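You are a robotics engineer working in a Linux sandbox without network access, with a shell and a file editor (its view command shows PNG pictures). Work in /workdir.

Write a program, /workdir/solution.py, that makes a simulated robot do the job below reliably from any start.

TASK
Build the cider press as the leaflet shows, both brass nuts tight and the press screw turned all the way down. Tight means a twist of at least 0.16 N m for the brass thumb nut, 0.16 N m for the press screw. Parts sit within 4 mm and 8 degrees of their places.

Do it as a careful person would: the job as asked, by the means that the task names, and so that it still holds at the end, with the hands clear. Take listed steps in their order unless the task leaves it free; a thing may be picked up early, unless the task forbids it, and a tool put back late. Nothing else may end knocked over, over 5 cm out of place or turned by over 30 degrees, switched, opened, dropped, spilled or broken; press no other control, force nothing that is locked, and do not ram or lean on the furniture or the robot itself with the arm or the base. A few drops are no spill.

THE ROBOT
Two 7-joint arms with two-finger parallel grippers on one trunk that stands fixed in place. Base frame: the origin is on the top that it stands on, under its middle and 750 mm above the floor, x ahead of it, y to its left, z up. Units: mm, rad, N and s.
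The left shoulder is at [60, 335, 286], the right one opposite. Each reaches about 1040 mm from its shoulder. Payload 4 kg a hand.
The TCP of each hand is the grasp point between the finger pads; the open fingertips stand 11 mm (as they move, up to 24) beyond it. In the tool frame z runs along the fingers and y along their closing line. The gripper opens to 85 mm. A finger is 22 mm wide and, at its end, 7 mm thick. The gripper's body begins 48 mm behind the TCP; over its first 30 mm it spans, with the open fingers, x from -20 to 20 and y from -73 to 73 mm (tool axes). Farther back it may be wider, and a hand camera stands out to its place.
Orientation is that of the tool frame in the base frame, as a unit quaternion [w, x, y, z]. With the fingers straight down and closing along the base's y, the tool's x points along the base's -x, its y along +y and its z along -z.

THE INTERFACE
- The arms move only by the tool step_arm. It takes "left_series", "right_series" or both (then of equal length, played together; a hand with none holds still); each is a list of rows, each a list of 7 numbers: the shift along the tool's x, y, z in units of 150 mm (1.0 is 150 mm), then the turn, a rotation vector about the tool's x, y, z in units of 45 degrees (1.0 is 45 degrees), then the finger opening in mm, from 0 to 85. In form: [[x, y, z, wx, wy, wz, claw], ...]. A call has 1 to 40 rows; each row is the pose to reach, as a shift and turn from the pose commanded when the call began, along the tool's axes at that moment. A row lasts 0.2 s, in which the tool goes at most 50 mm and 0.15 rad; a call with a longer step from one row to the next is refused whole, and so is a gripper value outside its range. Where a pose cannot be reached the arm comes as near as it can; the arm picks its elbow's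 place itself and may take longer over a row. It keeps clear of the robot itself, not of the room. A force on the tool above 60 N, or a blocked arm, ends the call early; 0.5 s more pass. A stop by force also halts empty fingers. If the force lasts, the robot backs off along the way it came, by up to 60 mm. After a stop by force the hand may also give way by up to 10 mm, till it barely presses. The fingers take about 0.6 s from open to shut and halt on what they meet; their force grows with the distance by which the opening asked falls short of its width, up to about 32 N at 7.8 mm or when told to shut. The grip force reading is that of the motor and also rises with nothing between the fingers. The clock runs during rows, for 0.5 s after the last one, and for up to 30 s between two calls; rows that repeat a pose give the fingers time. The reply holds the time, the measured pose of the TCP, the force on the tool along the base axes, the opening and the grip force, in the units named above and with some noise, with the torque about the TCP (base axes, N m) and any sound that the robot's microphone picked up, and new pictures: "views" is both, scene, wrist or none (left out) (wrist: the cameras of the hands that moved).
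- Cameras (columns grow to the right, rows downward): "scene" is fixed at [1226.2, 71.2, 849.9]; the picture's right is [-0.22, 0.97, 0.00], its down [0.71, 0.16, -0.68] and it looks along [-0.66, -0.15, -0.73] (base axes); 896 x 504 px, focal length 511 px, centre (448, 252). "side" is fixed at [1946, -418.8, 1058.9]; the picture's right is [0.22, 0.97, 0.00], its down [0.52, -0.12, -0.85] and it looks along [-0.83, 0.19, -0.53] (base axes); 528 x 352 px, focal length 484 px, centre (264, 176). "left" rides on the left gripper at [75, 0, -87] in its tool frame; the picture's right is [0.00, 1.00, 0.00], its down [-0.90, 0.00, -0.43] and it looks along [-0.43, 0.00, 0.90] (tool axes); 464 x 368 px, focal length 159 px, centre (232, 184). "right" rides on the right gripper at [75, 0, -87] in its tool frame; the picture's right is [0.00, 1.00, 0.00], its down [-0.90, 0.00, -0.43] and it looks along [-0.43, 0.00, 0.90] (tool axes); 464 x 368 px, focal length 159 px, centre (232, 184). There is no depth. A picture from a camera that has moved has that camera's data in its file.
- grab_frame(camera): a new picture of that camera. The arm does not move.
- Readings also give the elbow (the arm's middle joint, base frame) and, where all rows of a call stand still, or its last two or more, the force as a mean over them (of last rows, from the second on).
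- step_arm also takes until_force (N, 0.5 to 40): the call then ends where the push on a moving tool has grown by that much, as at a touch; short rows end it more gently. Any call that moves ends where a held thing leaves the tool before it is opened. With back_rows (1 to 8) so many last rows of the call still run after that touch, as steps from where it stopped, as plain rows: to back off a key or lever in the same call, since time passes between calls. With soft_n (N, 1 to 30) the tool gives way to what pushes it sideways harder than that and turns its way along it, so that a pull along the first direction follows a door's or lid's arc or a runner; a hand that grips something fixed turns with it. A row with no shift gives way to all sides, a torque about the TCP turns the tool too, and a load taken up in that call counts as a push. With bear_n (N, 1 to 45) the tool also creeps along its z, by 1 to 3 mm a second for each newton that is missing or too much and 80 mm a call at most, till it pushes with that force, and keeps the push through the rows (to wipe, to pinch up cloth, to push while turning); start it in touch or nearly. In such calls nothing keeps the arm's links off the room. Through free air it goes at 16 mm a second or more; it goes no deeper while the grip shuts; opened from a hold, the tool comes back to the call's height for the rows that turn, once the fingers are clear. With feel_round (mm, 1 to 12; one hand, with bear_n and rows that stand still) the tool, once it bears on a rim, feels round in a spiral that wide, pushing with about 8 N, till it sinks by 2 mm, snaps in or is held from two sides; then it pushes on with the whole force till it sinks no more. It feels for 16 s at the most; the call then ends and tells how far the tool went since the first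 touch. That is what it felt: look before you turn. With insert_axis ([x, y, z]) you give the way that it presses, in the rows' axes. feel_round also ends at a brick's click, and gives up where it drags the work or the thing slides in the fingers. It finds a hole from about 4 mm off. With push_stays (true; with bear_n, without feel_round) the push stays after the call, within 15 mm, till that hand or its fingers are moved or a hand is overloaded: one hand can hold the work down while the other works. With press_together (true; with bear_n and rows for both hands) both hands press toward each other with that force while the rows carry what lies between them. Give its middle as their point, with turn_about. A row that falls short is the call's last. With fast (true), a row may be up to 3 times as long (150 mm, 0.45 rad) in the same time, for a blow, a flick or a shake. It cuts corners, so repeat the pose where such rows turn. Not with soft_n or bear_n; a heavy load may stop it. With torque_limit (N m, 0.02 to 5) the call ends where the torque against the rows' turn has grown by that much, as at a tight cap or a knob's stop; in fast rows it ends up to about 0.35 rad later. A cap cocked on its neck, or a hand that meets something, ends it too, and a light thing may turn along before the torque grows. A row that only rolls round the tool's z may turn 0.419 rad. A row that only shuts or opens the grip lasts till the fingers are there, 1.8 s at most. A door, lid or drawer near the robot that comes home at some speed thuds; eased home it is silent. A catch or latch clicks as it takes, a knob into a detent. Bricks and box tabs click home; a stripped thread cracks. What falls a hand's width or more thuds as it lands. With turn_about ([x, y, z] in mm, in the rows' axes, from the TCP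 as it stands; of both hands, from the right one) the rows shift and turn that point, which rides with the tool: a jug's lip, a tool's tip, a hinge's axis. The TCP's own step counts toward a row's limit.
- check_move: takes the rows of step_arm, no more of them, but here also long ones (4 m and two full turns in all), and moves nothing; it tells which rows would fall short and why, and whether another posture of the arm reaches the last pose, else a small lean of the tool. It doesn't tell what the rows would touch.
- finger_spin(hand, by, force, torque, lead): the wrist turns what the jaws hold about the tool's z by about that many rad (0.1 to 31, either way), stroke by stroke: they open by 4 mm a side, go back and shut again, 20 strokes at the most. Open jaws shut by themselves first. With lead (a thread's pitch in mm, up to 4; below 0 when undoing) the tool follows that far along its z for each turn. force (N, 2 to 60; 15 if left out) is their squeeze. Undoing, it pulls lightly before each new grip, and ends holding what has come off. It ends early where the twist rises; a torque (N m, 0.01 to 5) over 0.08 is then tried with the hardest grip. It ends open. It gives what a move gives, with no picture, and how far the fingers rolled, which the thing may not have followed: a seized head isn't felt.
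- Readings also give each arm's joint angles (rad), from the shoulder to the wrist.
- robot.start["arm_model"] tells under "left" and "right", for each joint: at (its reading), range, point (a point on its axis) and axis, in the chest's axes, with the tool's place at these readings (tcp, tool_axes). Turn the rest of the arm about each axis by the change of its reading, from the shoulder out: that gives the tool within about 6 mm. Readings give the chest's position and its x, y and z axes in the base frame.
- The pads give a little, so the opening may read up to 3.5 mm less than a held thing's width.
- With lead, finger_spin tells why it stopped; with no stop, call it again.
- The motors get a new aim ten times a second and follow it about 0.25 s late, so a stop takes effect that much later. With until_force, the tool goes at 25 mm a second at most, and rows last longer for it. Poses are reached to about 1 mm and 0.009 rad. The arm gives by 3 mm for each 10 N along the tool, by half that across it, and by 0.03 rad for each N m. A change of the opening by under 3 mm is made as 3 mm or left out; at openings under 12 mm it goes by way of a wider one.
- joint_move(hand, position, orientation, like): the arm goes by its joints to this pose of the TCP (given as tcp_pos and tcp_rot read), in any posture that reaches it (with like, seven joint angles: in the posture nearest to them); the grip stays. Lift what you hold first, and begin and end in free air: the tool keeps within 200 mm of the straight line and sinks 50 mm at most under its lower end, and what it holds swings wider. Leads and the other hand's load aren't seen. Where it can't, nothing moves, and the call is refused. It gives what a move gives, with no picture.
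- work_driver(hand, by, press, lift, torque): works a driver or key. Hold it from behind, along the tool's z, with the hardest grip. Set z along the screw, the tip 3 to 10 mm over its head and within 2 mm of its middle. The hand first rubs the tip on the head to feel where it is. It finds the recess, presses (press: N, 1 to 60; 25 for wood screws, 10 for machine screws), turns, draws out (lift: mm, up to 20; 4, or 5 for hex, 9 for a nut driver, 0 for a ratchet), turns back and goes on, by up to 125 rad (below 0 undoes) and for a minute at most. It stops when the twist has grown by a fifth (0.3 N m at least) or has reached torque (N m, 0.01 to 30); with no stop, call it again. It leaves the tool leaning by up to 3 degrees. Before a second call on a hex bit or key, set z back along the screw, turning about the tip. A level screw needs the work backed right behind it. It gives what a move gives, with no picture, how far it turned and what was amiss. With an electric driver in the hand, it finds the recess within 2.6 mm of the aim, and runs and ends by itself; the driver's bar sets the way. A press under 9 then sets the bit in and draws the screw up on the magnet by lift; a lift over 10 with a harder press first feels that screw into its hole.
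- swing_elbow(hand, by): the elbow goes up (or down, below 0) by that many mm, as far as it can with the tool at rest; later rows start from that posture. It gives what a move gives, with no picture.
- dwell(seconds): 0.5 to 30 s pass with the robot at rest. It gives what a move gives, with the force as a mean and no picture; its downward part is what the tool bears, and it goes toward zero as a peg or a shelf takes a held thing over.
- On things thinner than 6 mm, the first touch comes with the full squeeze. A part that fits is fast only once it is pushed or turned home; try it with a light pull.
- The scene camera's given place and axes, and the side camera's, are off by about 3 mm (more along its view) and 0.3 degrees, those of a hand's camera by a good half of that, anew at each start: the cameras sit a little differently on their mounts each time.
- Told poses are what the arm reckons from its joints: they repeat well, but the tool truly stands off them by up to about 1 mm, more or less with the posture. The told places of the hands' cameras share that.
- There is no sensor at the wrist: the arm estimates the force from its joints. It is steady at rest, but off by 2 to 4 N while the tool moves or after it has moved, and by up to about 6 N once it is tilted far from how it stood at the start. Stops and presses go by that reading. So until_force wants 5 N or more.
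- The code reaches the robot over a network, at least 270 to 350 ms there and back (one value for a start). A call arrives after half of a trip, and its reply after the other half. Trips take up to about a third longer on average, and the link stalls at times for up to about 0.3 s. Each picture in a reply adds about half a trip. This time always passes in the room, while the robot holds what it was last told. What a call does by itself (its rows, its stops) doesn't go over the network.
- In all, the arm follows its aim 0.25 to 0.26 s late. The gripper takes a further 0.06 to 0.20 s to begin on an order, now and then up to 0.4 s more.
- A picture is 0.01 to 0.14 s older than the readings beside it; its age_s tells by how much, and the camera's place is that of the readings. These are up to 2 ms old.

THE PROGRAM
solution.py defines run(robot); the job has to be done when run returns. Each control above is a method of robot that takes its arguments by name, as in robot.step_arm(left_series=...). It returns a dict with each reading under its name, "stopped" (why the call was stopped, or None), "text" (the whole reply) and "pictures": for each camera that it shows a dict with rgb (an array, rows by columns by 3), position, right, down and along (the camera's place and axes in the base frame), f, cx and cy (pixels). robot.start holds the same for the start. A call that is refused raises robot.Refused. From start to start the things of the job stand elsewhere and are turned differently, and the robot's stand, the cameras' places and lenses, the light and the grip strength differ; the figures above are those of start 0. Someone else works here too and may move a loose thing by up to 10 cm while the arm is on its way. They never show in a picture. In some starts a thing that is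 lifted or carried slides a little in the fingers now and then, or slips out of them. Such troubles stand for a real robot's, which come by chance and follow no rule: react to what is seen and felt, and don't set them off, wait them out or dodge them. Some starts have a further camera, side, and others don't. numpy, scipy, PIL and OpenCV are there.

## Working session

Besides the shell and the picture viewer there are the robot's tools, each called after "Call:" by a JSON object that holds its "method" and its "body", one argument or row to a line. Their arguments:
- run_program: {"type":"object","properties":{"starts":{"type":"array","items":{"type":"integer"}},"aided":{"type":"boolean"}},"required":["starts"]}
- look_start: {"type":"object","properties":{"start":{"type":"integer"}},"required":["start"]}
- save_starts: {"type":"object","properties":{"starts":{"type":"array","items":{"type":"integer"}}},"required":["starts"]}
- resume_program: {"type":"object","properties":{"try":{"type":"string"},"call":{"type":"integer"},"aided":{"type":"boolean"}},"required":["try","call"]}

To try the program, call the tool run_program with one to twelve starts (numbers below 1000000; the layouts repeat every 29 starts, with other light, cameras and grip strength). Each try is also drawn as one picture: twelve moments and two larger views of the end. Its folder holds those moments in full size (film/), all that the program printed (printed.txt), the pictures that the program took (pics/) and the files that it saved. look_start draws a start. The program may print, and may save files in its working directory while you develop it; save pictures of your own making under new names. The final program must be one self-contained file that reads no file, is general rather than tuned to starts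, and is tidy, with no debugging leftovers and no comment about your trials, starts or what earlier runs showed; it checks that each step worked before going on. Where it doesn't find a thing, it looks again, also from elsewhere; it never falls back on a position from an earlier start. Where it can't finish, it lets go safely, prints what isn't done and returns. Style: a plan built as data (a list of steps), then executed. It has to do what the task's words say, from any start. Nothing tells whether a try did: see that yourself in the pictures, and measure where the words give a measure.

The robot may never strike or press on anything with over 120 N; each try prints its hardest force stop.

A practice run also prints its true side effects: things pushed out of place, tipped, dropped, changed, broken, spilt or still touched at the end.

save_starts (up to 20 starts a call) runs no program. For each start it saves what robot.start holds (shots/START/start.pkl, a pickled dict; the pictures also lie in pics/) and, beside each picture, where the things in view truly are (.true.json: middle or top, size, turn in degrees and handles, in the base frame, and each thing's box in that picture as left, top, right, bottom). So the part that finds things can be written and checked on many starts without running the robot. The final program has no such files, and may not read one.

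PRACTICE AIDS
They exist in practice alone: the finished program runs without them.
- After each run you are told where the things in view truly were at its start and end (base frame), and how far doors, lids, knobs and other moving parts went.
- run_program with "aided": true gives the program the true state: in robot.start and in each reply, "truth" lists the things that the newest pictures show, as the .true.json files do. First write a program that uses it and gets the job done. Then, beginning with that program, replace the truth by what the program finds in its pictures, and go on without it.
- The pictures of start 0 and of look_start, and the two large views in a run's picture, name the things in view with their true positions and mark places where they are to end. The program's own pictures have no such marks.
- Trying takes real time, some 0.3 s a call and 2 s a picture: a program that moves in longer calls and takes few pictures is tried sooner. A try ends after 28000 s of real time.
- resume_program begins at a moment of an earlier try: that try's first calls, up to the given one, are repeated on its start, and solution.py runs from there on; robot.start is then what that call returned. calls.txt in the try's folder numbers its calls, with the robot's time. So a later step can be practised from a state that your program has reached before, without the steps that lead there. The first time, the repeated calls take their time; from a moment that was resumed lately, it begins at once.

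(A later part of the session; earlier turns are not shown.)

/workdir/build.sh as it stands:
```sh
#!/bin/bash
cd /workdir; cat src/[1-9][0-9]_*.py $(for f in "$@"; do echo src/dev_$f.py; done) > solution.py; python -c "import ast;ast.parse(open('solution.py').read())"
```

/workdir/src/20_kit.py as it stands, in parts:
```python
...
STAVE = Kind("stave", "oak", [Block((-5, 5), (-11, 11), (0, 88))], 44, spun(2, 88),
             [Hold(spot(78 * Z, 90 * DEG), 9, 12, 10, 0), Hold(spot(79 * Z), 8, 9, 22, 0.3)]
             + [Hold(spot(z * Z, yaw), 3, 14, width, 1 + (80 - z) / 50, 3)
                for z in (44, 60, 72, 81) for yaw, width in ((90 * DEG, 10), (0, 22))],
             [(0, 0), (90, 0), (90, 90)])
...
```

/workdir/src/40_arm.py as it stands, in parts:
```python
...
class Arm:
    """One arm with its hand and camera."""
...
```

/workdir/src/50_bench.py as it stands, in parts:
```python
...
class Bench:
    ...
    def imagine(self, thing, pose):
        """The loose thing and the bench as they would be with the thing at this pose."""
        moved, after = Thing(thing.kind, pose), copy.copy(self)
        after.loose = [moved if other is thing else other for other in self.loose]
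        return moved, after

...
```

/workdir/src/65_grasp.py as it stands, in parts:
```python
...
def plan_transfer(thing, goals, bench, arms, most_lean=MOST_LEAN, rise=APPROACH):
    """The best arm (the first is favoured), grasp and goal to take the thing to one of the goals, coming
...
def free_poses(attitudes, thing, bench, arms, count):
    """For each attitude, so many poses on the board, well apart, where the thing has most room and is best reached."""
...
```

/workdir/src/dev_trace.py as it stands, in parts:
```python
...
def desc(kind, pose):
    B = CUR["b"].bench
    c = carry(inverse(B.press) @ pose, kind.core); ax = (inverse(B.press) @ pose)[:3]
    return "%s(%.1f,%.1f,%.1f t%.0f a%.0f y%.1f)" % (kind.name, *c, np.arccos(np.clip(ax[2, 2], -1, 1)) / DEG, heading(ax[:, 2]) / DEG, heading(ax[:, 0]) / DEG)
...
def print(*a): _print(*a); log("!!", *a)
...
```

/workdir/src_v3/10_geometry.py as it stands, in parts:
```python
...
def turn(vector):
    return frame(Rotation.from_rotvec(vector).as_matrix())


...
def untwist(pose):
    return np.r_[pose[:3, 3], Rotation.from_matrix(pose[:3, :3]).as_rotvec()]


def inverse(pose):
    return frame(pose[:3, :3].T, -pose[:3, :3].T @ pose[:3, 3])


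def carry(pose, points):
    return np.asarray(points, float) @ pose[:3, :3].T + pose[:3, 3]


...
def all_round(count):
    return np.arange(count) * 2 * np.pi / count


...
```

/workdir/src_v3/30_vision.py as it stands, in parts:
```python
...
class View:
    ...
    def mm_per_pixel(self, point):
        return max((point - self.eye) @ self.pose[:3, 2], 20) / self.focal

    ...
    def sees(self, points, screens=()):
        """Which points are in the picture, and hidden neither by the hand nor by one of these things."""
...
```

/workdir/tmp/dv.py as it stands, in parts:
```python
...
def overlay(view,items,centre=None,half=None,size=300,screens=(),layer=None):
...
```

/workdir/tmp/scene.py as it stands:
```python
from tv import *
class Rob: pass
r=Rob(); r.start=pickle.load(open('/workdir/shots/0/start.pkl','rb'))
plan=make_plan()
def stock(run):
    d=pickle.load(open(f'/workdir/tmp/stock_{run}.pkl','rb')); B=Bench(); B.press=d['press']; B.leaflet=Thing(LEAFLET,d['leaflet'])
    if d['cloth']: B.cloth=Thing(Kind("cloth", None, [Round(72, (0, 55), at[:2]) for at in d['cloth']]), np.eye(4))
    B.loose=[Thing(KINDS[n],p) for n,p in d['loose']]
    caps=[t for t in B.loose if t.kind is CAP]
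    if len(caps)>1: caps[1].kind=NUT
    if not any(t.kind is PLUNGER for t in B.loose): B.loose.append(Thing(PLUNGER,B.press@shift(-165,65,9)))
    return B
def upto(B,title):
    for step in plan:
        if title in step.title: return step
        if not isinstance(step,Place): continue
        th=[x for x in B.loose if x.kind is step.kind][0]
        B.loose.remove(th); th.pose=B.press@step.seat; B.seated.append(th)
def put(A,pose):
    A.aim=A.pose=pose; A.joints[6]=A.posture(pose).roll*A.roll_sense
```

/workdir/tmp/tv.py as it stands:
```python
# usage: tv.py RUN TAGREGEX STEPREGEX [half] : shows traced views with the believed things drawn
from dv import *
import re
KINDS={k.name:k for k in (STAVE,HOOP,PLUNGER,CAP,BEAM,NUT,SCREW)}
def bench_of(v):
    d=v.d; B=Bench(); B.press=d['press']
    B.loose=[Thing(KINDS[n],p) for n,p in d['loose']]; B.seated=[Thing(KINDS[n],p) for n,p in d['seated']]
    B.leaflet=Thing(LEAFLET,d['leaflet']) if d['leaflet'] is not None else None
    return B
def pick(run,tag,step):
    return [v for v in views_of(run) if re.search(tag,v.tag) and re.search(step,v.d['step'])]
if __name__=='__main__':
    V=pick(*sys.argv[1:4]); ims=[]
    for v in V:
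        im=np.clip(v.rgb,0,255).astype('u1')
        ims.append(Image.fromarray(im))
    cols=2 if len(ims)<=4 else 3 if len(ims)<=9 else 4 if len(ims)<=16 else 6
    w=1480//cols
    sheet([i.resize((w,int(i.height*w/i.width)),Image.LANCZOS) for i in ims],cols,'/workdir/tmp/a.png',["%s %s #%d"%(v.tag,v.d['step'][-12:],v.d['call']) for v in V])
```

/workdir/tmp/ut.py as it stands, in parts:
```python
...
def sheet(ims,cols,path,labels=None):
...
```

```bash
cd /workdir/tmp; pkill -f dry.py; export OMP_NUM_THREADS=1; (timeout 570 python -u dry.py screw 4 30 > d1.txt 2>&1 &) ; timeout 570 python -u dry.py drop nut 0 24 > d2.txt 2>&1; sleep 100; grep -c . d1.txt d2.txt; grep -h "TROUBLE\|BAD\|^ok" d1.txt d2.txt; grep -o " e0\.[0-2][0-9]/[0-9.]*\| e[0-9.]*/0\.[0-2][0-9]" d1.txt d2.txt; tail -n 3 d1.txt d2.txt
```

```text
d1.txt:29
d2.txt:27
     BAD travel 1.00 ease 0.89 ends 0.89 bend 0.67 j5 1.33 j7 2.03 lean 0.43 length 596.86 room -0.30 endroom 1.95
ok 1.0 bad 0.038461538461538464 moves 1.5
9   TROUBLE put nut 1 on there is no way to take the nut nut(158.1,152.0,5.5 t180 a-82 y8.3)
ok 0.9583333333333334 bad 0.0 moves 2.4166666666666665
d2.txt: e0.61/0.28
d2.txt: e1.00/0.28
d2.txt: e0.01/1.00
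d2.txt: e0.75/0.28
d2.txt: e0.07/1.00
d2.txt: e0.15/1.00
==> d1.txt <==
29   screw(-151,-148,34 t90 a8) r w54 z48.6 43/47 e1.00/1.00 2s
ok 1.0 bad 0.038461538461538464 moves 1.5
travel cpu 109.0005989074707

==> d2.txt <==
23   nut(138,-149,14 t180 a-44) r w28 z4.5 60/30 e0.95/0.74 > nut(210,-60,23 t90 a45) l w28 z13.0 30/60 e1.00/0.84 > nut(300,-10,19 t0 a0) l w28 z3.5 0/0 e1.00/1.00 12s
ok 0.9583333333333334 bad 0.0 moves 2.4166666666666665
travel cpu 111.39235353469849
```

```bash
cd /workdir && ./build.sh common trace drop staves
```

```text
(no output)
```

Call:
{"method": "run_program", "body": {
  "starts": [1,3,5,8,9,10]
}}

```text
start 1: the program ran to its end; ended at 5060 s after 1917 calls; force stops 0; side effects: none; picture: runs/026_start1/film.png
truly, at the start (base frame, mm): oak stave middle [283.0, -233.0, 53.0], turned 45.0 degrees; oak stave middle [313.0, -204.0, 53.0], turned 45.0 degrees; oak stave middle [342.0, -174.0, 53.0], turned 45.0 degrees; oak stave middle [372.0, -144.0, 53.0], turned 45.0 degrees; oak stave middle [240.0, -191.0, 53.0], turned 45.0 degrees; oak stave middle [270.0, -161.0, 53.0], turned 45.0 degrees; oak stave middle [300.0, -132.0, 53.0], turned 45.0 degrees; oak stave middle [330.0, -102.0, 53.0], turned 45.0 degrees; oak stave middle [198.0, -148.0, 53.0], turned 45.0 degrees; oak stave middle [228.0, -119.0, 53.0], turned 45.0 degrees; oak stave middle [257.0, -89.0, 53.0], turned 45.0 degrees; oak stave middle [287.0, -59.0, 53.0], turned 45.0 degrees; iron hoop middle [635.0, 305.0, 17.0], turned 45.0 degrees; oak plunger middle [322.0, 11.0, 53.0], turned 45.0 degrees; thrust cap middle [693.0, 120.0, 17.0], turned 45.0 degrees; press beam middle [716.0, 225.0, 18.0], turned 45.0 degrees
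truly, at the end (base frame, mm): oak stave middle [512.0, 35.0, 71.0], turned 120.0 degrees; oak stave middle [458.0, 128.0, 71.0], turned -60.0 degrees; oak stave middle [339.0, -177.0, 53.0], turned 45.0 degrees; oak stave middle [358.0, -159.0, 57.0], turned 45.0 degrees; oak stave middle [438.0, 54.0, 71.0], turned 30.0 degrees; oak stave middle [531.0, 55.0, 71.0], turned 150.0 degrees; oak stave middle [485.0, 134.0, 71.0], turned 90.0 degrees; oak stave middle [511.0, 127.0, 71.0], turned 60.0 degrees; oak stave middle [458.0, 35.0, 71.0], turned 60.0 degrees; oak stave middle [439.0, 108.0, 71.0], turned -30.0 degrees; oak stave middle [538.0, 81.0, 71.0], turned -180.0 degrees; oak stave middle [531.0, 107.0, 71.0], turned 30.0 degrees; iron hoop middle [635.0, 305.0, 17.0], turned 45.0 degrees; oak plunger middle [322.0, 11.0, 53.0], turned 45.0 degrees; thrust cap middle [693.0, 120.0, 17.0], turned 45.0 degrees; press beam middle [716.0, 225.0, 18.0], turned 45.0 degrees
set stave 1: the stave slipped out of the fingers
set stave 1: the stave does not go in
set stave 1: the stave slipped out of the fingers
set stave 1: the left arm was stopped: stopped in row 3 (left hand): the force on the tool changed by as much as was asked; the commanded pose now lies on the row's line, as far along as the tool got
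set stave 3: the fingers did not shut on the stave as they should
set stave 5: the stave slipped out of the fingers
set stave 11: no stave was found
set stave 11: the stave is no longer where it was
set stave 11: no stave was found
set stave 11: the stave is no longer where it was
set stave 11: the stave is no longer where it was
set stave 11: no stave was found
set stave 11: no stave was found
set stave 11: the stave is no longer where it was
set stave 11: there is no clear place to look from
set stave 11: no stave was found
Not done: set stave 11; set stave 12

start 3: the program ran to its end; ended at 857 s after 354 calls; force stops 0; side effects: none; picture: runs/026_start3/film.png
truly, at the start (base frame, mm): oak stave middle [247.0, -269.0, 53.0], turned 45.0 degrees; oak stave middle [277.0, -239.0, 53.0], turned 45.0 degrees; oak stave middle [307.0, -209.0, 53.0], turned 45.0 degrees; oak stave middle [337.0, -180.0, 53.0], turned 45.0 degrees; oak stave middle [205.0, -226.0, 53.0], turned 45.0 degrees; oak stave middle [235.0, -197.0, 53.0], turned 45.0 degrees; oak stave middle [264.0, -167.0, 53.0], turned 45.0 degrees; oak stave middle [294.0, -137.0, 53.0], turned 45.0 degrees; oak stave middle [163.0, -184.0, 53.0], turned 45.0 degrees; oak stave middle [192.0, -154.0, 53.0], turned 45.0 degrees; oak stave middle [222.0, -124.0, 53.0], turned 45.0 degrees; oak stave middle [252.0, -95.0, 53.0], turned 45.0 degrees; iron hoop middle [600.0, 270.0, 17.0], turned 45.0 degrees; oak plunger middle [286.0, -25.0, 53.0], turned 45.0 degrees; thrust cap middle [707.0, 89.0, 17.0], turned -37.0 degrees; press beam middle [680.0, 190.0, 18.0], turned 45.0 degrees
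truly, at the end (base frame, mm): oak stave middle [247.0, -269.0, 53.0], turned 45.0 degrees; oak stave middle [277.0, -239.0, 53.0], turned 45.0 degrees; oak stave middle [502.0, 46.0, 71.0], turned 180.0 degrees; oak stave middle [475.0, 92.0, 71.0], turned -120.0 degrees; oak stave middle [205.0, -226.0, 53.0], turned 45.0 degrees; oak stave middle [235.0, -197.0, 53.0], turned 45.0 degrees; oak stave middle [422.0, 92.0, 71.0], turned -60.0 degrees; oak stave middle [494.0, 73.0, 71.0], turned 30.0 degrees; oak stave middle [163.0, -184.0, 53.0], turned 45.0 degrees; oak stave middle [192.0, -154.0, 53.0], turned 45.0 degrees; oak stave middle [496.0, 20.0, 71.0], turned 150.0 degrees; oak stave middle [449.0, 99.0, 71.0], turned -90.0 degrees; iron hoop middle [600.0, 270.0, 17.0], turned 45.0 degrees; oak plunger middle [286.0, -25.0, 53.0], turned 45.0 degrees; thrust cap middle [707.0, 89.0, 17.0], turned -37.0 degrees; press beam middle [680.0, 190.0, 18.0], turned 45.0 degrees
set stave 1: the stave slipped out of the fingers
set stave 3: the stave slipped out of the fingers
set stave 6: the stave slipped out of the fingers
Not done: set stave 7; set stave 8

start 5: the program ran to its end; ended at 951 s after 365 calls; force stops 0; side effects: none; picture: runs/026_start5/film.png
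truly, at the start (base frame, mm): oak stave middle [283.0, -304.0, 53.0], turned 45.0 degrees; oak stave middle [313.0, -274.0, 53.0], turned 45.0 degrees; oak stave middle [342.0, -245.0, 53.0], turned 45.0 degrees; oak stave middle [372.0, -215.0, 53.0], turned 45.0 degrees; oak stave middle [241.0, -262.0, 53.0], turned 45.0 degrees; oak stave middle [270.0, -232.0, 53.0], turned 45.0 degrees; oak stave middle [300.0, -202.0, 53.0], turned 45.0 degrees; oak stave middle [330.0, -172.0, 53.0], turned 45.0 degrees; oak stave middle [198.0, -219.0, 53.0], turned 45.0 degrees; oak stave middle [228.0, -189.0, 53.0], turned 45.0 degrees; oak stave middle [257.0, -160.0, 53.0], turned 45.0 degrees; oak stave middle [287.0, -130.0, 53.0], turned 45.0 degrees; iron hoop middle [635.0, 235.0, 17.0], turned 45.0 degrees; oak plunger middle [322.0, -60.0, 53.0], turned 45.0 degrees; thrust cap middle [728.0, 22.0, 14.0], turned -57.0 degrees; press beam middle [716.0, 154.0, 18.0], turned 45.0 degrees
truly, at the end (base frame, mm): oak stave middle [283.0, -304.0, 53.0], turned 45.0 degrees; oak stave middle [438.0, 37.0, 71.0], turned 150.0 degrees; oak stave middle [537.0, 10.0, 71.0], turned -180.0 degrees; oak stave middle [510.0, 57.0, 71.0], turned -120.0 degrees; oak stave middle [241.0, -262.0, 53.0], turned 45.0 degrees; oak stave middle [270.0, -232.0, 53.0], turned 45.0 degrees; oak stave middle [458.0, 57.0, 71.0], turned -60.0 degrees; oak stave middle [530.0, 37.0, 71.0], turned 30.0 degrees; oak stave middle [198.0, -219.0, 53.0], turned 45.0 degrees; oak stave middle [228.0, -189.0, 53.0], turned 45.0 degrees; oak stave middle [530.0, -15.0, 71.0], turned 150.0 degrees; oak stave middle [485.0, 64.0, 71.0], turned 90.0 degrees; iron hoop middle [635.0, 235.0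, 17.0], turned 45.0 degrees; oak plunger middle [322.0, -60.0, 53.0], turned 45.0 degrees; thrust cap middle [728.0, 22.0, 14.0], turned -57.0 degrees; press beam middle [716.0, 154.0, 18.0], turned 45.0 degrees
set stave 3: the stave slipped out of the fingers
set stave 4: the stave slipped out of the fingers
set stave 7: the stave slipped out of the fingers
Not done: set stave 8; set stave 9

start 8: the program ran to its end; ended at 770 s after 319 calls; force stops 0; side effects: none; picture: runs/026_start8/film.png
truly, at the start (base frame, mm): oak stave middle [283.0, -304.0, 53.0], turned 45.0 degrees; oak stave middle [313.0, -274.0, 53.0], turned 45.0 degrees; oak stave middle [342.0, -245.0, 53.0], turned 45.0 degrees; oak stave middle [372.0, -215.0, 53.0], turned 45.0 degrees; oak stave middle [241.0, -262.0, 53.0], turned 45.0 degrees; oak stave middle [270.0, -232.0, 53.0], turned 45.0 degrees; oak stave middle [300.0, -202.0, 53.0], turned 45.0 degrees; oak stave middle [330.0, -172.0, 53.0], turned 45.0 degrees; oak stave middle [198.0, -219.0, 53.0], turned 45.0 degrees; oak stave middle [228.0, -189.0, 53.0], turned 45.0 degrees; oak stave middle [257.0, -160.0, 53.0], turned 45.0 degrees; oak stave middle [287.0, -130.0, 53.0], turned 45.0 degrees; iron hoop middle [635.0, 235.0, 17.0], turned 45.0 degrees; oak plunger middle [322.0, -60.0, 53.0], turned 45.0 degrees; thrust cap middle [690.0, 24.0, 17.0], turned -43.0 degrees; press beam middle [716.0, 154.0, 18.0], turned 45.0 degrees
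truly, at the end (base frame, mm): oak stave middle [283.0, -304.0, 53.0], turned 45.0 degrees; oak stave middle [313.0, -274.0, 53.0], turned 45.0 degrees; oak stave middle [342.0, -245.0, 53.0], turned 45.0 degrees; oak stave middle [510.0, 57.0, 71.0], turned 60.0 degrees; oak stave middle [241.0, -262.0, 53.0], turned 45.0 degrees; oak stave middle [270.0, -232.0, 53.0], turned 45.0 degrees; oak stave middle [300.0, -202.0, 53.0], turned 45.0 degrees; oak stave middle [530.0, 38.0, 71.0], turned 30.0 degrees; oak stave middle [198.0, -219.0, 53.0], turned 45.0 degrees; oak stave middle [228.0, -189.0, 53.0], turned 45.0 degrees; oak stave middle [257.0, -160.0, 53.0], turned 45.0 degrees; oak stave middle [485.0, 64.0, 71.0], turned 90.0 degrees; iron hoop middle [635.0, 235.0, 17.0], turned 45.0 degrees; oak plunger middle [322.0, -60.0, 53.0], turned 45.0 degrees; thrust cap middle [690.0, 24.0, 17.0], turned -43.0 degrees; press beam middle [716.0, 154.0, 18.0], turned 45.0 degrees
set stave 1: the stave slipped out of the fingers
set stave 1: the stave slipped out of the fingers
set stave 3: the stave slipped out of the fingers
Not done: set stave 4; set stave 5

start 9: the program ran to its end; ended at 1017 s after 407 calls; force stops 0; side effects: none; picture: runs/026_start9/film.png
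truly, at the start (base frame, mm): oak stave middle [283.0, -233.0, 53.0], turned 45.0 degrees; oak stave middle [313.0, -204.0, 53.0], turned 45.0 degrees; oak stave middle [342.0, -174.0, 53.0], turned 45.0 degrees; oak stave middle [372.0, -144.0, 53.0], turned 45.0 degrees; oak stave middle [240.0, -191.0, 53.0], turned 45.0 degrees; oak stave middle [270.0, -161.0, 53.0], turned 45.0 degrees; oak stave middle [300.0, -132.0, 53.0], turned 45.0 degrees; oak stave middle [330.0, -102.0, 53.0], turned 45.0 degrees; oak stave middle [198.0, -148.0, 53.0], turned 45.0 degrees; oak stave middle [228.0, -119.0, 53.0], turned 45.0 degrees; oak stave middle [257.0, -89.0, 53.0], turned 45.0 degrees; oak stave middle [287.0, -59.0, 53.0], turned 45.0 degrees; iron hoop middle [635.0, 305.0, 17.0], turned 45.0 degrees; oak plunger middle [322.0, 11.0, 53.0], turned 45.0 degrees; thrust cap middle [620.0, 8.0, 17.0], turned -81.0 degrees; press beam middle [858.0, 316.0, 9.0], turned 135.0 degrees
truly, at the end (base frame, mm): oak stave middle [283.0, -233.0, 53.0], turned 45.0 degrees; oak stave middle [439.0, 108.0, 71.0], turned -30.0 degrees; oak stave middle [538.0, 82.0, 71.0], turned -180.0 degrees; oak stave middle [511.0, 127.0, 71.0], turned 60.0 degrees; oak stave middle [240.0, -191.0, 53.0], turned 45.0 degrees; oak stave middle [511.0, 36.0, 71.0], turned 120.0 degrees; oak stave middle [458.0, 128.0, 71.0], turned -60.0 degrees; oak stave middle [530.0, 108.0, 71.0], turned 30.0 degrees; oak stave middle [198.0, -148.0, 53.0], turned 45.0 degrees; oak stave middle [439.0, 55.0, 71.0], turned -150.0 degrees; oak stave middle [530.0, 55.0, 71.0], turned 150.0 degrees; oak stave middle [485.0, 134.0, 71.0], turned 90.0 degrees; iron hoop middle [635.0, 306.0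, 17.0], turned 45.0 degrees; oak plunger middle [322.0, 11.0, 53.0], turned 45.0 degrees; thrust cap middle [620.0, 8.0, 17.0], turned -81.0 degrees; press beam middle [858.0, 316.0, 9.0], turned 135.0 degrees
set stave 5: the stave slipped out of the fingers
set stave 9: the stave slipped out of the fingers
set stave 9: the stave slipped out of the fingers
Not done: set stave 10; set stave 11

start 10: the program ran to its end; ended at 1846 s after 644 calls; force stops 0; side effects: none; picture: runs/026_start10/film.png
truly, at the start (base frame, mm): oak stave middle [283.0, -304.0, 53.0], turned 45.0 degrees; oak stave middle [313.0, -274.0, 53.0], turned 45.0 degrees; oak stave middle [342.0, -245.0, 53.0], turned 45.0 degrees; oak stave middle [372.0, -215.0, 53.0], turned 45.0 degrees; oak stave middle [241.0, -262.0, 53.0], turned 45.0 degrees; oak stave middle [270.0, -232.0, 53.0], turned 45.0 degrees; oak stave middle [300.0, -202.0, 53.0], turned 45.0 degrees; oak stave middle [330.0, -172.0, 53.0], turned 45.0 degrees; oak stave middle [198.0, -219.0, 53.0], turned 45.0 degrees; oak stave middle [228.0, -189.0, 53.0], turned 45.0 degrees; oak stave middle [257.0, -160.0, 53.0], turned 45.0 degrees; oak stave middle [287.0, -130.0, 53.0], turned 45.0 degrees; iron hoop middle [635.0, 235.0, 17.0], turned 45.0 degrees; oak plunger middle [322.0, -60.0, 53.0], turned 45.0 degrees; thrust cap middle [787.0, 123.0, 17.0], turned -10.0 degrees; press beam middle [716.0, 154.0, 18.0], turned 45.0 degrees
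truly, at the end (base frame, mm): oak stave middle [438.0, -16.0, 71.0], turned 30.0 degrees; oak stave middle [531.0, -16.0, 71.0], turned 150.0 degrees; oak stave middle [537.0, 11.0, 71.0], turned -180.0 degrees; oak stave middle [511.0, 56.0, 71.0], turned 60.0 degrees; oak stave middle [458.0, -35.0, 71.0], turned 60.0 degrees; oak stave middle [438.0, 38.0, 71.0], turned -30.0 degrees; oak stave middle [398.0, 103.0, 14.0], turned -98.0 degrees; oak stave middle [530.0, 37.0, 71.0], turned 30.0 degrees; oak stave middle [431.0, 11.0, 71.0], turned 0.0 degrees; oak stave middle [511.0, -35.0, 71.0], turned 120.0 degrees; oak stave middle [458.0, 57.0, 71.0], turned -60.0 degrees; oak stave middle [485.0, 64.0, 71.0], turned 90.0 degrees; iron hoop middle [635.0, 235.0, 17.0], turned 45.0 degrees; oak plunger middle [322.0, -60.0, 53.0], turned 45.0 degrees; thrust cap middle [787.0, 123.0, 17.0], turned -10.0 degrees; press beam middle [716.0, 154.0, 18.0], turned 45.0 degrees
set stave 5: the stave slipped out of the fingers
set stave 5: the stave slipped out of the fingers
set stave 5: there is no way to take the stave
set stave 6: the stave slipped out of the fingers
set stave 12: there is no way to take the stave
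set stave 12: there is no way to take the stave
set stave 12: there is no way to take the stave
set stave 12: there is no way to take the stave
set stave 12: there is no way to take the stave
set stave 12: there is no way to take the stave
set stave 12: there is no way to take the stave
set stave 12: there is no way to take the stave
set stave 12: there is no way to take the stave
set stave 12: there is no way to take the stave
Not done: set stave 12; put the hoop over the posts
```

```bash
cd /workdir && cut -c1-170 runs/026_start10/log.txt | grep -v "^    off" | grep -v "locate leads [5-9]\|locate leads 1[0-9]\|see_seated\|sieve\|see_load" | uniq -c -w 14 | grep -A16 "DROP" | head -70
```

```text
      1   DROP stave row 7 [ -7.35  46.1  209.8 ]
      1    #125 step_arm t=341.2 heard: thud
      1 !! set stave 5: the stave slipped out of the fingers
      1   locate leads 4 stave(-12.1,98.9,32.0 t115 a98 y-80.0) 0.67 11.7s
      1 STOCK 88s 8 stave(-12.1,98.9,32.0 t115 a98 y-80.0) nut(117.3,-165.0,15.6 t57 a-98 y-148.9) cap(293.0,-134.8,17.0 t0 a-120 y5.3) nut(428.1,-131.5,10.0 t0 a174 y158.1) scre
      1 == set stave 5  #170 658s
      1   locate examine 2 stave(-12.0,99.2,31.0 t116 a98 y-79.0) 0.57 0.8s
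      1   plan none 4.6s 4
      1   plan right w22 tip [-1.9  -0.   11.47] lean 4/60 ease 1.00/1.00 -> stave(150.0,-10.0,53.0 t180 a150 y60.0) 5.0s
      1   take_hold stave sup 0.63 d [-0.1  -0.25  0.01] [0.04 0.01 0.55] 1
      1   width 22.0
      1   DROP stave row 7 [ 12.31  49.15 240.51]
      1    #184 step_arm t=490.5 heard: thud
      1 !! set stave 5: the stave slipped out of the fingers
      1   locate leads 4 stave(26.0,134.4,14.9 t91 a112 y14.9) 0.62 11.1s
      1 STOCK 92s 8 stave(26.0,134.4,14.9 t91 a112 y14.9) nut(117.3,-165.0,15.6 t57 a-98 y-148.9) cap(293.0,-134.8,17.0 t0 a-120 y5.3) nut(428.1,-131.5,10.0 t0 a174 y158.1) screw
      1 == set stave 5  #230 847s
      1   locate examine 2 stave(25.6,134.0,14.0 t90 a112 y-19.0) 0.64 0.9s
      1   plan none 0.1s 4
      1   plan none 1.5s 88
      4   plan none 0.0s 4
      1   drag ('right', array([-32.45, -13.12,   0.  ])) 1s
      1   feel touch [ 25.93 134.64  43.2 ] left 5.4 F [-1.0, -2.1, 0.6]
      1   locate examine 2 stave(4.3,125.7,14.0 t90 a112 y38.4) 0.62 0.9s
      1   plan none 0.1s 4
      1   plan none 1.5s 88
      4   plan none 0.0s 4
      1   drag None 1s
--
      1   DROP stave row 9 [ 13.72 -51.19 125.  ]
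      1    #301 step_arm t=831.9 heard: thud
      1 !! set stave 6: the stave slipped out of the fingers
      1 == set stave 7  #304 1221s
      1   plan left w10 tip [-0.  0. 66.] lean 0/0 ease 1.00/1.00 -> stave(-13.7,51.2,71.0 t0 a0 y-75.0) 0.1s
      1   width 9.9
      1   feel touch [-14.38  51.22  26.9 ] left 5.9 F [-0.7, -0.6, 1.0]
      1 == set stave 8  #317 1274s
      1   plan left w10 tip [-0.  0. 66.] lean 0/0 ease 1.00/1.00 -> stave(-13.7,-51.2,71.0 t0 a0 y75.0) 0.1s
      1   width 9.9
      1   feel touch [-14.59 -51.67  27.  ] left 6.0 F [-0.7, -0.4, 0.4]
      1 == set stave 9  #330 1322s
      1   plan left w10 tip [-0.   -1.17 60.71] lean 10/10 ease 1.00/1.00 -> stave(-51.2,13.7,71.0 t0 a0 y-15.0) 0.2s
      1   width 9.9
      1   feel touch [-51.6   14.11  26.1 ] left 5.1 F [-0.5, -0.1, 1.2]
      1 == set stave 10  #343 1372s
      1   plan left w10 tip [-0.    1.17 60.71] lean 10/10 ease 0.67/1.00 -> stave(-51.2,-13.7,71.0 t0 a0 y15.0) 0.5s
```

```bash
cd /workdir && cut -c1-170 runs/026_start1/log.txt | grep -v "^    off" | grep -v "locate leads [5-9]\|locate leads 1[0-9]\|see_seated\|sieve" | awk '/feel touch/{n++; if(n>2 && prev) next; prev=1; print; next} {n=0; prev=0; print}' | sed -n 3,100p
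```

```text
  locate look_closer 2 nut(297.8,-137.9,19.0 t0 a-20 y63.4) 0.59 1.0s
  locate look_closer 2 cap(296.4,-137.8,17.0 t0 a46 y-58.2) 0.34 0.8s
STOCK 243s 12 nut(297.8,-137.9,19.0 t0 a-20 y63.4) nut(361.9,-126.1,19.0 t0 a-42 y-28.8) cap(174.9,-119.6,17.0 t0 a54 y-84.4) screw(-174.0,-169.0,26.0 t90 a-95 y-5.0) plu
== set stave 1  #71 322s
  plan left w10 tip [-0.   -1.17 60.71] lean 10/10 ease 1.00/0.99 -> stave(51.2,13.7,71.0 t0 a0 y15.0) 0.6s
  width 10.1
  DROP stave row 4 [-238.86  -79.81   46.38]
!! set stave 1: the stave slipped out of the fingers
  locate leads 4 stave(-239.0,-79.8,53.0 t0 a-150 y-0.0) 0.35 11.3s
  locate look_closer 2 stave(-239.1,-72.7,54.2 t9 a-92 y1.9) 0.41 0.7s
STOCK 103s 12 nut(297.8,-137.9,19.0 t0 a-20 y63.4) nut(361.9,-126.1,19.0 t0 a-42 y-28.8) cap(174.9,-119.6,17.0 t0 a54 y-84.4) screw(-174.0,-169.0,26.0 t90 a-95 y-5.0) plu
== set stave 1  #118 450s
  plan left w10 tip [-0.   -1.17 60.71] lean 1/10 ease 1.00/0.99 -> stave(51.2,13.7,71.0 t0 a0 y15.0) 0.3s
  width 10.1
  see_load stave sup 0.54 d [ 0.27 -0.    0.04] [0.   0.76 0.  ] 1
  see_load stave sup 0.54 d [ 0.27 -0.    0.04] [0.   0.75 0.  ] 1
  feel touch [49.25 14.4  41.83] left 20.8 F [-1.6, 1.8, 2.0]
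  feel touch [50.89 13.54 41.76] left 20.7 F [-2.2, 0.5, 3.8]
!! set stave 1: the stave does not go in
  see_load stave sup 0.46 d [-0.16 -0.11  0.03] [-0.   0.5 -0. ] 1
  see_load stave sup 0.46 d [-0.16 -0.11  0.03] [-0.   0.5 -0. ] 1
  feel touch [-238.81  -65.85   10.52] left 5.7 F [-1.4, 1.5, 2.2]
STOCK 61s 12 nut(297.8,-137.9,19.0 t0 a-20 y63.4) nut(361.9,-126.1,19.0 t0 a-42 y-28.8) cap(174.9,-119.6,17.0 t0 a54 y-84.4) screw(-174.0,-169.0,26.0 t90 a-95 y-5.0) plun
== set stave 1  #197 698s
  plan left w10 tip [-0.   -1.17 60.71] lean 1/10 ease 1.00/0.99 -> stave(51.2,13.7,71.0 t0 a0 y15.0) 0.3s
  width 10.1
  DROP stave row 5 [-238.93  -65.71   55.59]
!! set stave 1: the stave slipped out of the fingers
  locate leads 4 stave(-239.0,-79.3,53.0 t0 a-28 y0.0) 0.22 11.8s
  locate look_closer 2 stave(-239.3,-77.9,65.3 t2 a103 y1.0) 0.47 0.8s
STOCK 124s 12 stave(-239.3,-77.9,65.3 t2 a103 y1.0) nut(297.8,-137.9,19.0 t0 a-20 y63.4) nut(361.9,-126.1,19.0 t0 a-42 y-28.8) cap(174.9,-119.6,17.0 t0 a54 y-84.4) screw(
== set stave 1  #252 847s
  locate examine 2 stave(-240.5,-78.4,62.6 t2 a173 y3.5) 0.43 0.7s
  plan left w10 tip [-0.   -1.17 60.71] lean 11/10 ease 1.00/0.99 -> stave(51.2,13.7,71.0 t0 a0 y15.0) 0.4s
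  take_hold stave sup 0.36 d [ 0.21 -1.65  0.11] [ 0.48 -0.11 -2.68] 1
  width 10.8
!! set stave 1: the left arm was stopped: stopped in row 3 (left hand): the force on the tool changed by as much as was asked; the commanded pose now lies on the row's li
  see_load stave sup 0.30 d [ 0.32  0.05 -0.  ] [ 0.   -0.02  0.  ] 1
  see_load stave sup 0.30 d [ 0.32  0.05 -0.  ] [ 0.   -0.02  0.  ] 1
  feel touch [-238.01  -79.65   32.88] left 20.3 F [-2.0, 1.9, 1.7]
  feel touch [-236.28  -78.2    33.18] left 20.6 F [-1.6, 0.0, 4.2]
  locate leads 4 stave(-282.7,19.4,53.0 t0 a-45 y0.6) 0.18 11.7s
  locate look_closer 2 stave(-266.5,-81.0,65.8 t3 a-138 y0.8) 0.30 0.7s
  locate look_closer 2 stave(-164.1,95.0,26.4 t91 a3 y-169.5) 0.03 0.6s
  locate look_closer 2 stave(21.2,78.1,36.7 t77 a-3 y90.7) 0.05 0.7s
  locate look_closer 2 stave(-300.7,-9.6,105.9 t87 a71 y161.1) 0.14 0.6s
  locate look_closer 2 stave(-136.5,83.7,36.5 t95 a151 y-117.3) 0.12 0.6s
STOCK 191s 11 nut(297.8,-137.9,19.0 t0 a-20 y63.4) nut(361.9,-126.1,19.0 t0 a-42 y-28.8) cap(174.9,-119.6,17.0 t0 a54 y-84.4) screw(-174.0,-169.0,26.0 t90 a-95 y-5.0) plu
== set stave 1  #365 1210s
  plan left w10 tip [-0.   -1.17 60.71] lean 10/10 ease 0.94/0.99 -> stave(51.2,13.7,71.0 t0 a0 y15.0) 0.3s
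  width 10.1
  see_load stave sup 0.61 d [0.48 0.22 0.  ] [-0.    0.05  0.  ] 1
  see_load stave sup 0.61 d [0.4  0.22 0.01] [-0.    0.11  0.  ] 1
  feel touch [50.78 14.32 26.78] left 5.8 F [-1.1, 1.8, 1.4]
== set stave 2  #378 1270s
  plan left w10 tip [-0.   -1.33 60.71] lean 10/10 ease 1.00/1.00 -> stave(51.2,-13.7,71.0 t0 a0 y-15.0) 0.5s
  width 10.1
  see_load stave sup 0.43 d [-0.01 -0.03  0.  ] [ 0.   -0.05 -0.  ] 1
  see_load stave sup 0.44 d [-0.01 -0.03  0.  ] [ 0.   -0.05 -0.  ] 1
  feel touch [ 50.45 -12.86  26.79] left 5.8 F [-1.7, 2.1, 2.0]
== set stave 3  #391 1321s
  plan left w10 tip [-0.  0. 66.] lean 0/0 ease 1.00/1.00 -> stave(37.5,37.5,71.0 t0 a0 y45.0) 0.1s
!! set stave 3: the fingers did not shut on the stave as they should
  locate leads 4 stave(-280.0,-78.4,63.6 t3 a-41 y-0.3) 0.19 9.3s
  locate leads 4 stave(-272.9,-83.3,41.7 t121 a3 y172.1) 0.14 11.4s
  locate look_closer 2 stave(-335.8,-4.0,107.5 t90 a78 y168.2) 0.09 0.6s
  locate look_closer 2 stave(-275.4,-74.3,26.2 t87 a170 y118.5) 0.06 0.6s
  locate look_closer 2 stave(-362.7,39.2,108.2 t86 a90 y-179.8) 0.29 0.6s
  locate look_closer 2 stave(-292.2,46.9,106.4 t89 a-0 y89.9) 0.06 0.6s
  locate look_closer 2 stave(42.9,-33.6,85.5 t3 a-111 y156.6) 0.07 0.6s
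  locate look_closer 2 stave(-193.6,85.0,65.9 t1 a169 y60.0) 0.03 0.6s
STOCK 239s 8 nut(297.8,-137.9,19.0 t0 a-20 y63.4) nut(361.9,-126.1,19.0 t0 a-42 y-28.8) cap(174.9,-119.6,17.0 t0 a54 y-84.4) screw(-174.0,-169.0,26.0 t90 a-95 y-5.0) plun
== set stave 3  #480 1607s
  plan left w10 tip [-0.  0. 66.] lean 0/0 ease 1.00/1.00 -> stave(37.5,37.5,71.0 t0 a0 y45.0) 0.1s
  width 10.1
  see_load stave sup 0.66 d [-0.03  0.09 -0.  ] [-0.   -0.36  0.  ] 1
  see_load stave sup 0.66 d [-0.03  0.09 -0.  ] [-0.   -0.36  0.  ] 1
  feel touch [36.14 38.19 26.8 ] left 5.8 F [-3.3, 0.1, 1.1]
== set stave 4  #493 1660s
  plan left w10 tip [-0.  0. 66.] lean 0/0 ease 1.00/1.00 -> stave(37.5,-37.5,71.0 t0 a0 y135.0) 0.1s
  width 10.1
  see_load stave sup 0.49 d [0.74 0.13 0.  ] [-0.  0.  0.] 1
  see_load stave sup 0.49 d [0.74 0.13 0.  ] [-0.    0.01  0.  ] 1
  feel touch [ 37.35 -36.59  26.8 ] left 5.8 F [-1.7, 1.3, 2.9]
== set stave 5  #508 1719s
  plan left w10 tip [-0.  0. 66.] lean 0/0 ease 1.00/1.00 -> stave(13.7,51.2,71.0 t0 a0 y-105.0) 0.1s
  width 10.1
  DROP stave row 1 [-154.67  -14.25  210.1 ]
   #516 step_arm t=1223.2 heard: thud
!! set stave 5: the stave slipped out of the fingers
  locate leads 4 stave(-157.0,-14.6,53.0 t0 a139 y127.3) 0.60 11.4s
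  locate leads 4 stave(-281.0,-80.3,53.0 t0 a-152 y-0.0) 0.25 10.4s
  locate look_closer 2 stave(-287.7,-87.4,65.6 t10 a111 y4.8) 0.15 0.6s
  locate leads 4 stave(-267.5,-87.3,54.6 t17 a138 y32.6) 0.12 10.5s
  locate look_closer 2 stave(-272.8,-70.1,26.9 t92 a161 y-13.5) 0.11 0.6s
  locate look_closer 2 stave(-275.5,-87.8,28.1 t97 a11 y-129.6) 0.18 0.6s
  locate look_closer 2 stave(-319.3,-16.5,108.2 t91 a126 y-144.1) 0.12 0.6s
  locate look_closer 2 stave(33.2,31.7,126.3 t72 a104 y-167.0) 0.07 0.7s
```

```bash
cd /workdir/tmp && cat > t7.py <<'E'
from tv import *
V=pick("026_start1","look_closer|examine|take_hold|set_down","stave 1$")
V=[v for v in V if v.d['call']>75]
B=bench_of(V[0]); c=carry(B.press,(-250,-78,55)); ims=[];lab=[]
for v in V:
    if not v.sees(c[None])[0] or np.linalg.norm(v.eye-c)>300: continue
    ims.append(Image.fromarray(overlay(v,[],centre=c,half=70/v.mm_per_pixel(c),size=370))); lab.append("%s #%d"%(v.tag,v.d['call']))
print(lab)
sheet(ims[:16],4,'/workdir/tmp/a.png',lab[:16])
E
OMP_NUM_THREADS=1 python t7.py
```

```text
['look_closer #114', 'look_closer #118', 'set_down #164', 'look_closer #248', 'look_closer #252', 'examine #254', 'examine #257', 'take_hold #259', 'set_down #265', 'look_closer #339', 'look_closer #342', 'look_closer #345', 'look_closer #349', 'look_closer #358', 'look_closer #361', 'look_closer #365']
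```

View /workdir/tmp/a.png

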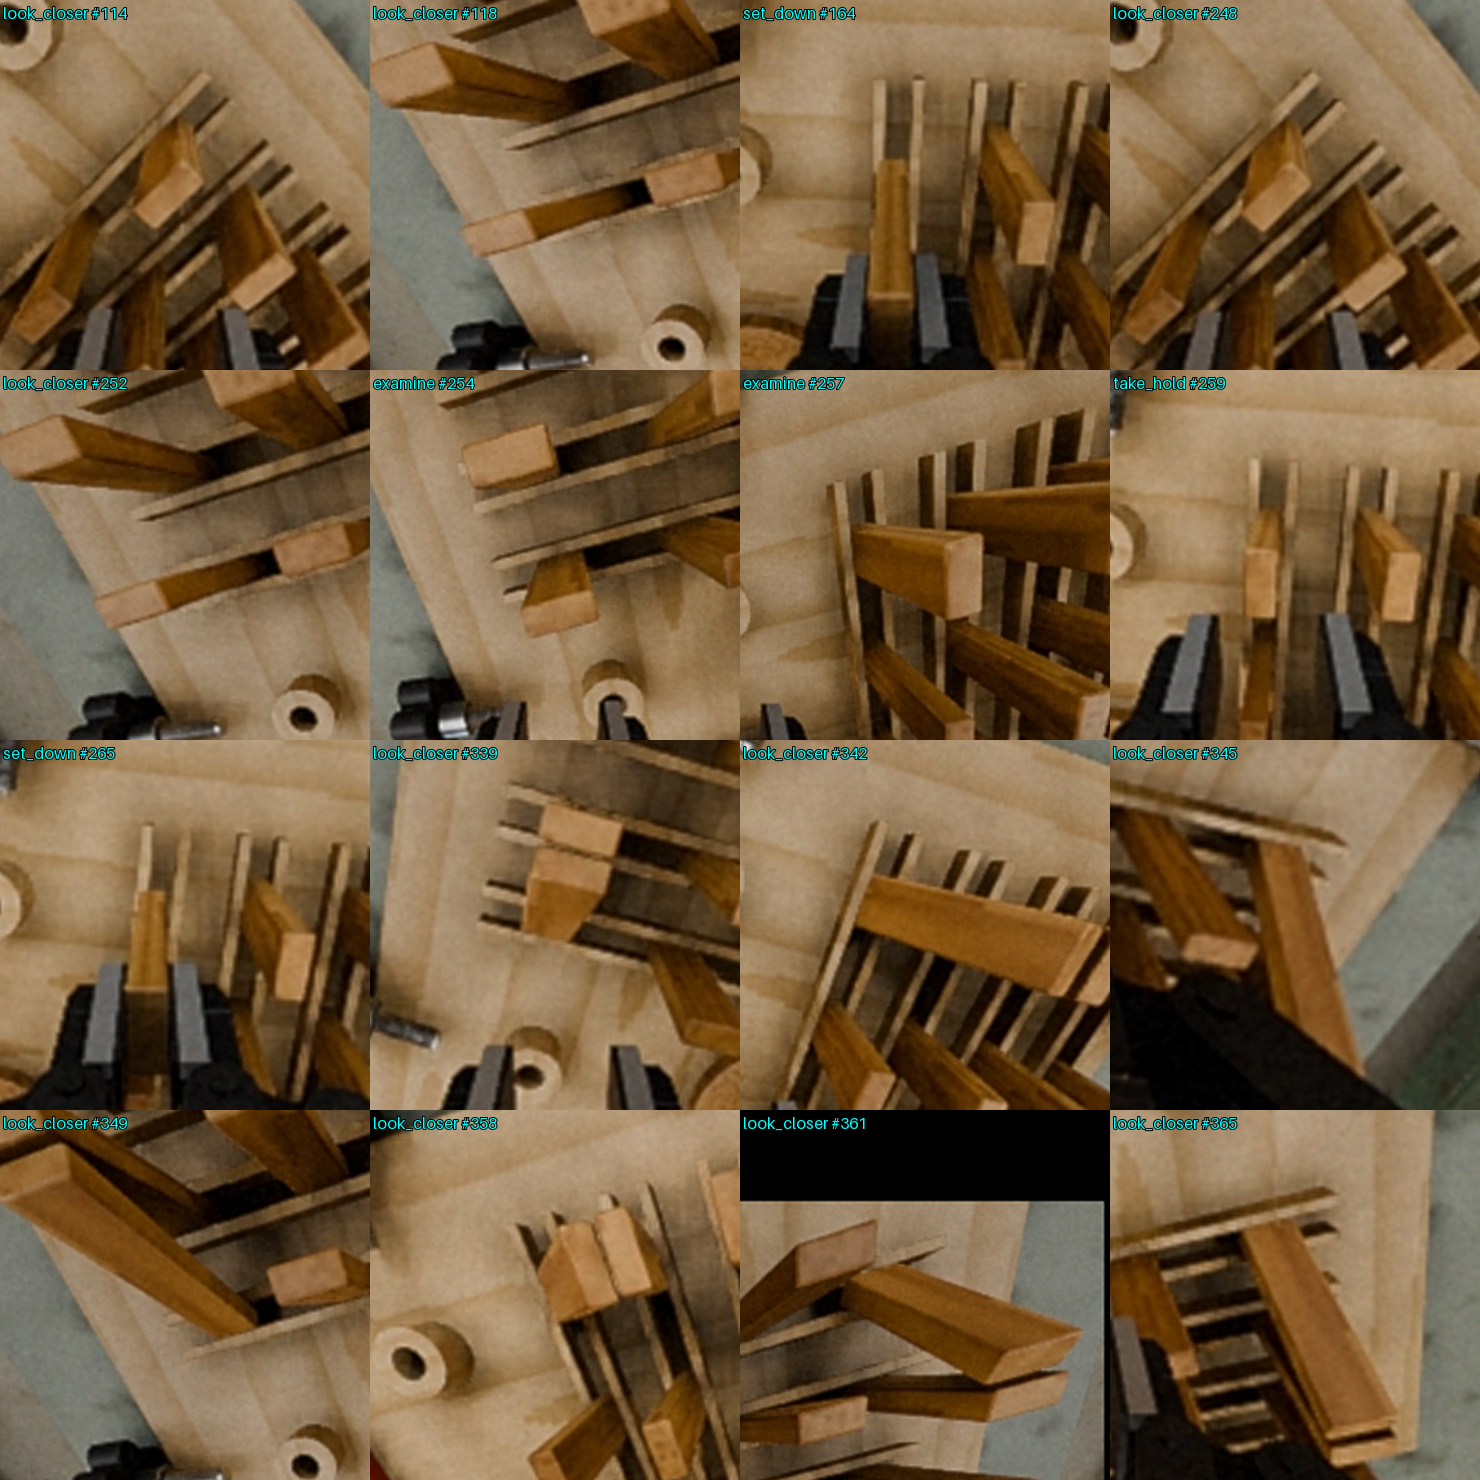

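```bash
cd /workdir/tmp && cat > t8.py <<'E'
from scene import *
V=pick("026_start10","examine","stave 5$"); v=V[-1]; B=bench_of(v); th=B.loose[0]; print(desc(B,th), rel if 0 else untwist(inverse(B.press)@B.leaflet.pose))
arms=[Arm(r,'left'),Arm(r,'right')]
yaws=all_round(12)[:6]
up=list(free_poses([turn(Z*y) for y in yaws],th,B,arms,4))
print([tuple(carry(inverse(B.press),p[:3,3]).round()[:2]) for p in up[:4]])
goals=np.array([p@f for p in up for f in STAVE.fits])
t=plan_transfer(th,th.pose@STAVE.twins,B,arms); print('take',t and (t.arm.side,t.merit))
att=[turn(Z*y)@a for y in all_round(8) for a in STAVE.on_side]
for p in free_poses(att,th,B,arms,2):
    m,a=B.imagine(th,p); o=plan_transfer(m,goals,a,arms); t=plan_transfer(th,p@STAVE.twins,B,arms)
    print(desc(B,m),'onward',o and round(o.merit,2),'to',t and round(t.merit,2))
E
OMP_NUM_THREADS=1 timeout 500 python t8.py
```

```text
stave(-6.9,120.8,14.0 t90 a112 y-19.0) [-29.2  193.45   2.13  -0.5    0.05  -0.18]
[(np.float64(270.0), np.float64(40.0)), (np.float64(150.0), np.float64(-10.0)), (np.float64(-150.0), np.float64(-10.0)), (np.float64(270.0), np.float64(40.0))]
take ('right', np.float64(-0.5286692020714462))
stave(-180.0,-35.0,14.0 t90 a45 y45.0) onward None to -0.95
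stave(-180.0,-35.0,20.0 t90 a45 y135.0) onward None to None
stave(150.0,-35.0,20.0 t90 a45 y135.0) onward -0.11 to None
stave(-210.0,-60.0,20.0 t90 a90 y180.0) onward None to None
stave(150.0,-10.0,20.0 t90 a90 y180.0) onward -1.04 to None
stave(-180.0,-10.0,20.0 t90 a135 y-135.0) onward None to None
stave(120.0,65.0,20.0 t90 a135 y-135.0) onward None to None
stave(-180.0,-35.0,14.0 t90 a-135 y-135.0) onward None to -0.95
stave(-180.0,-35.0,20.0 t90 a-135 y-45.0) onward None to None
stave(150.0,-35.0,20.0 t90 a-135 y-45.0) onward -0.11 to None
stave(-210.0,-60.0,20.0 t90 a-90 y-0.0) onward None to None
stave(150.0,-10.0,20.0 t90 a-90 y-0.0) onward -1.04 to None
stave(-180.0,-10.0,20.0 t90 a-45 y45.0) onward None to None
stave(120.0,65.0,20.0 t90 a-45 y45.0) onward None to None
```

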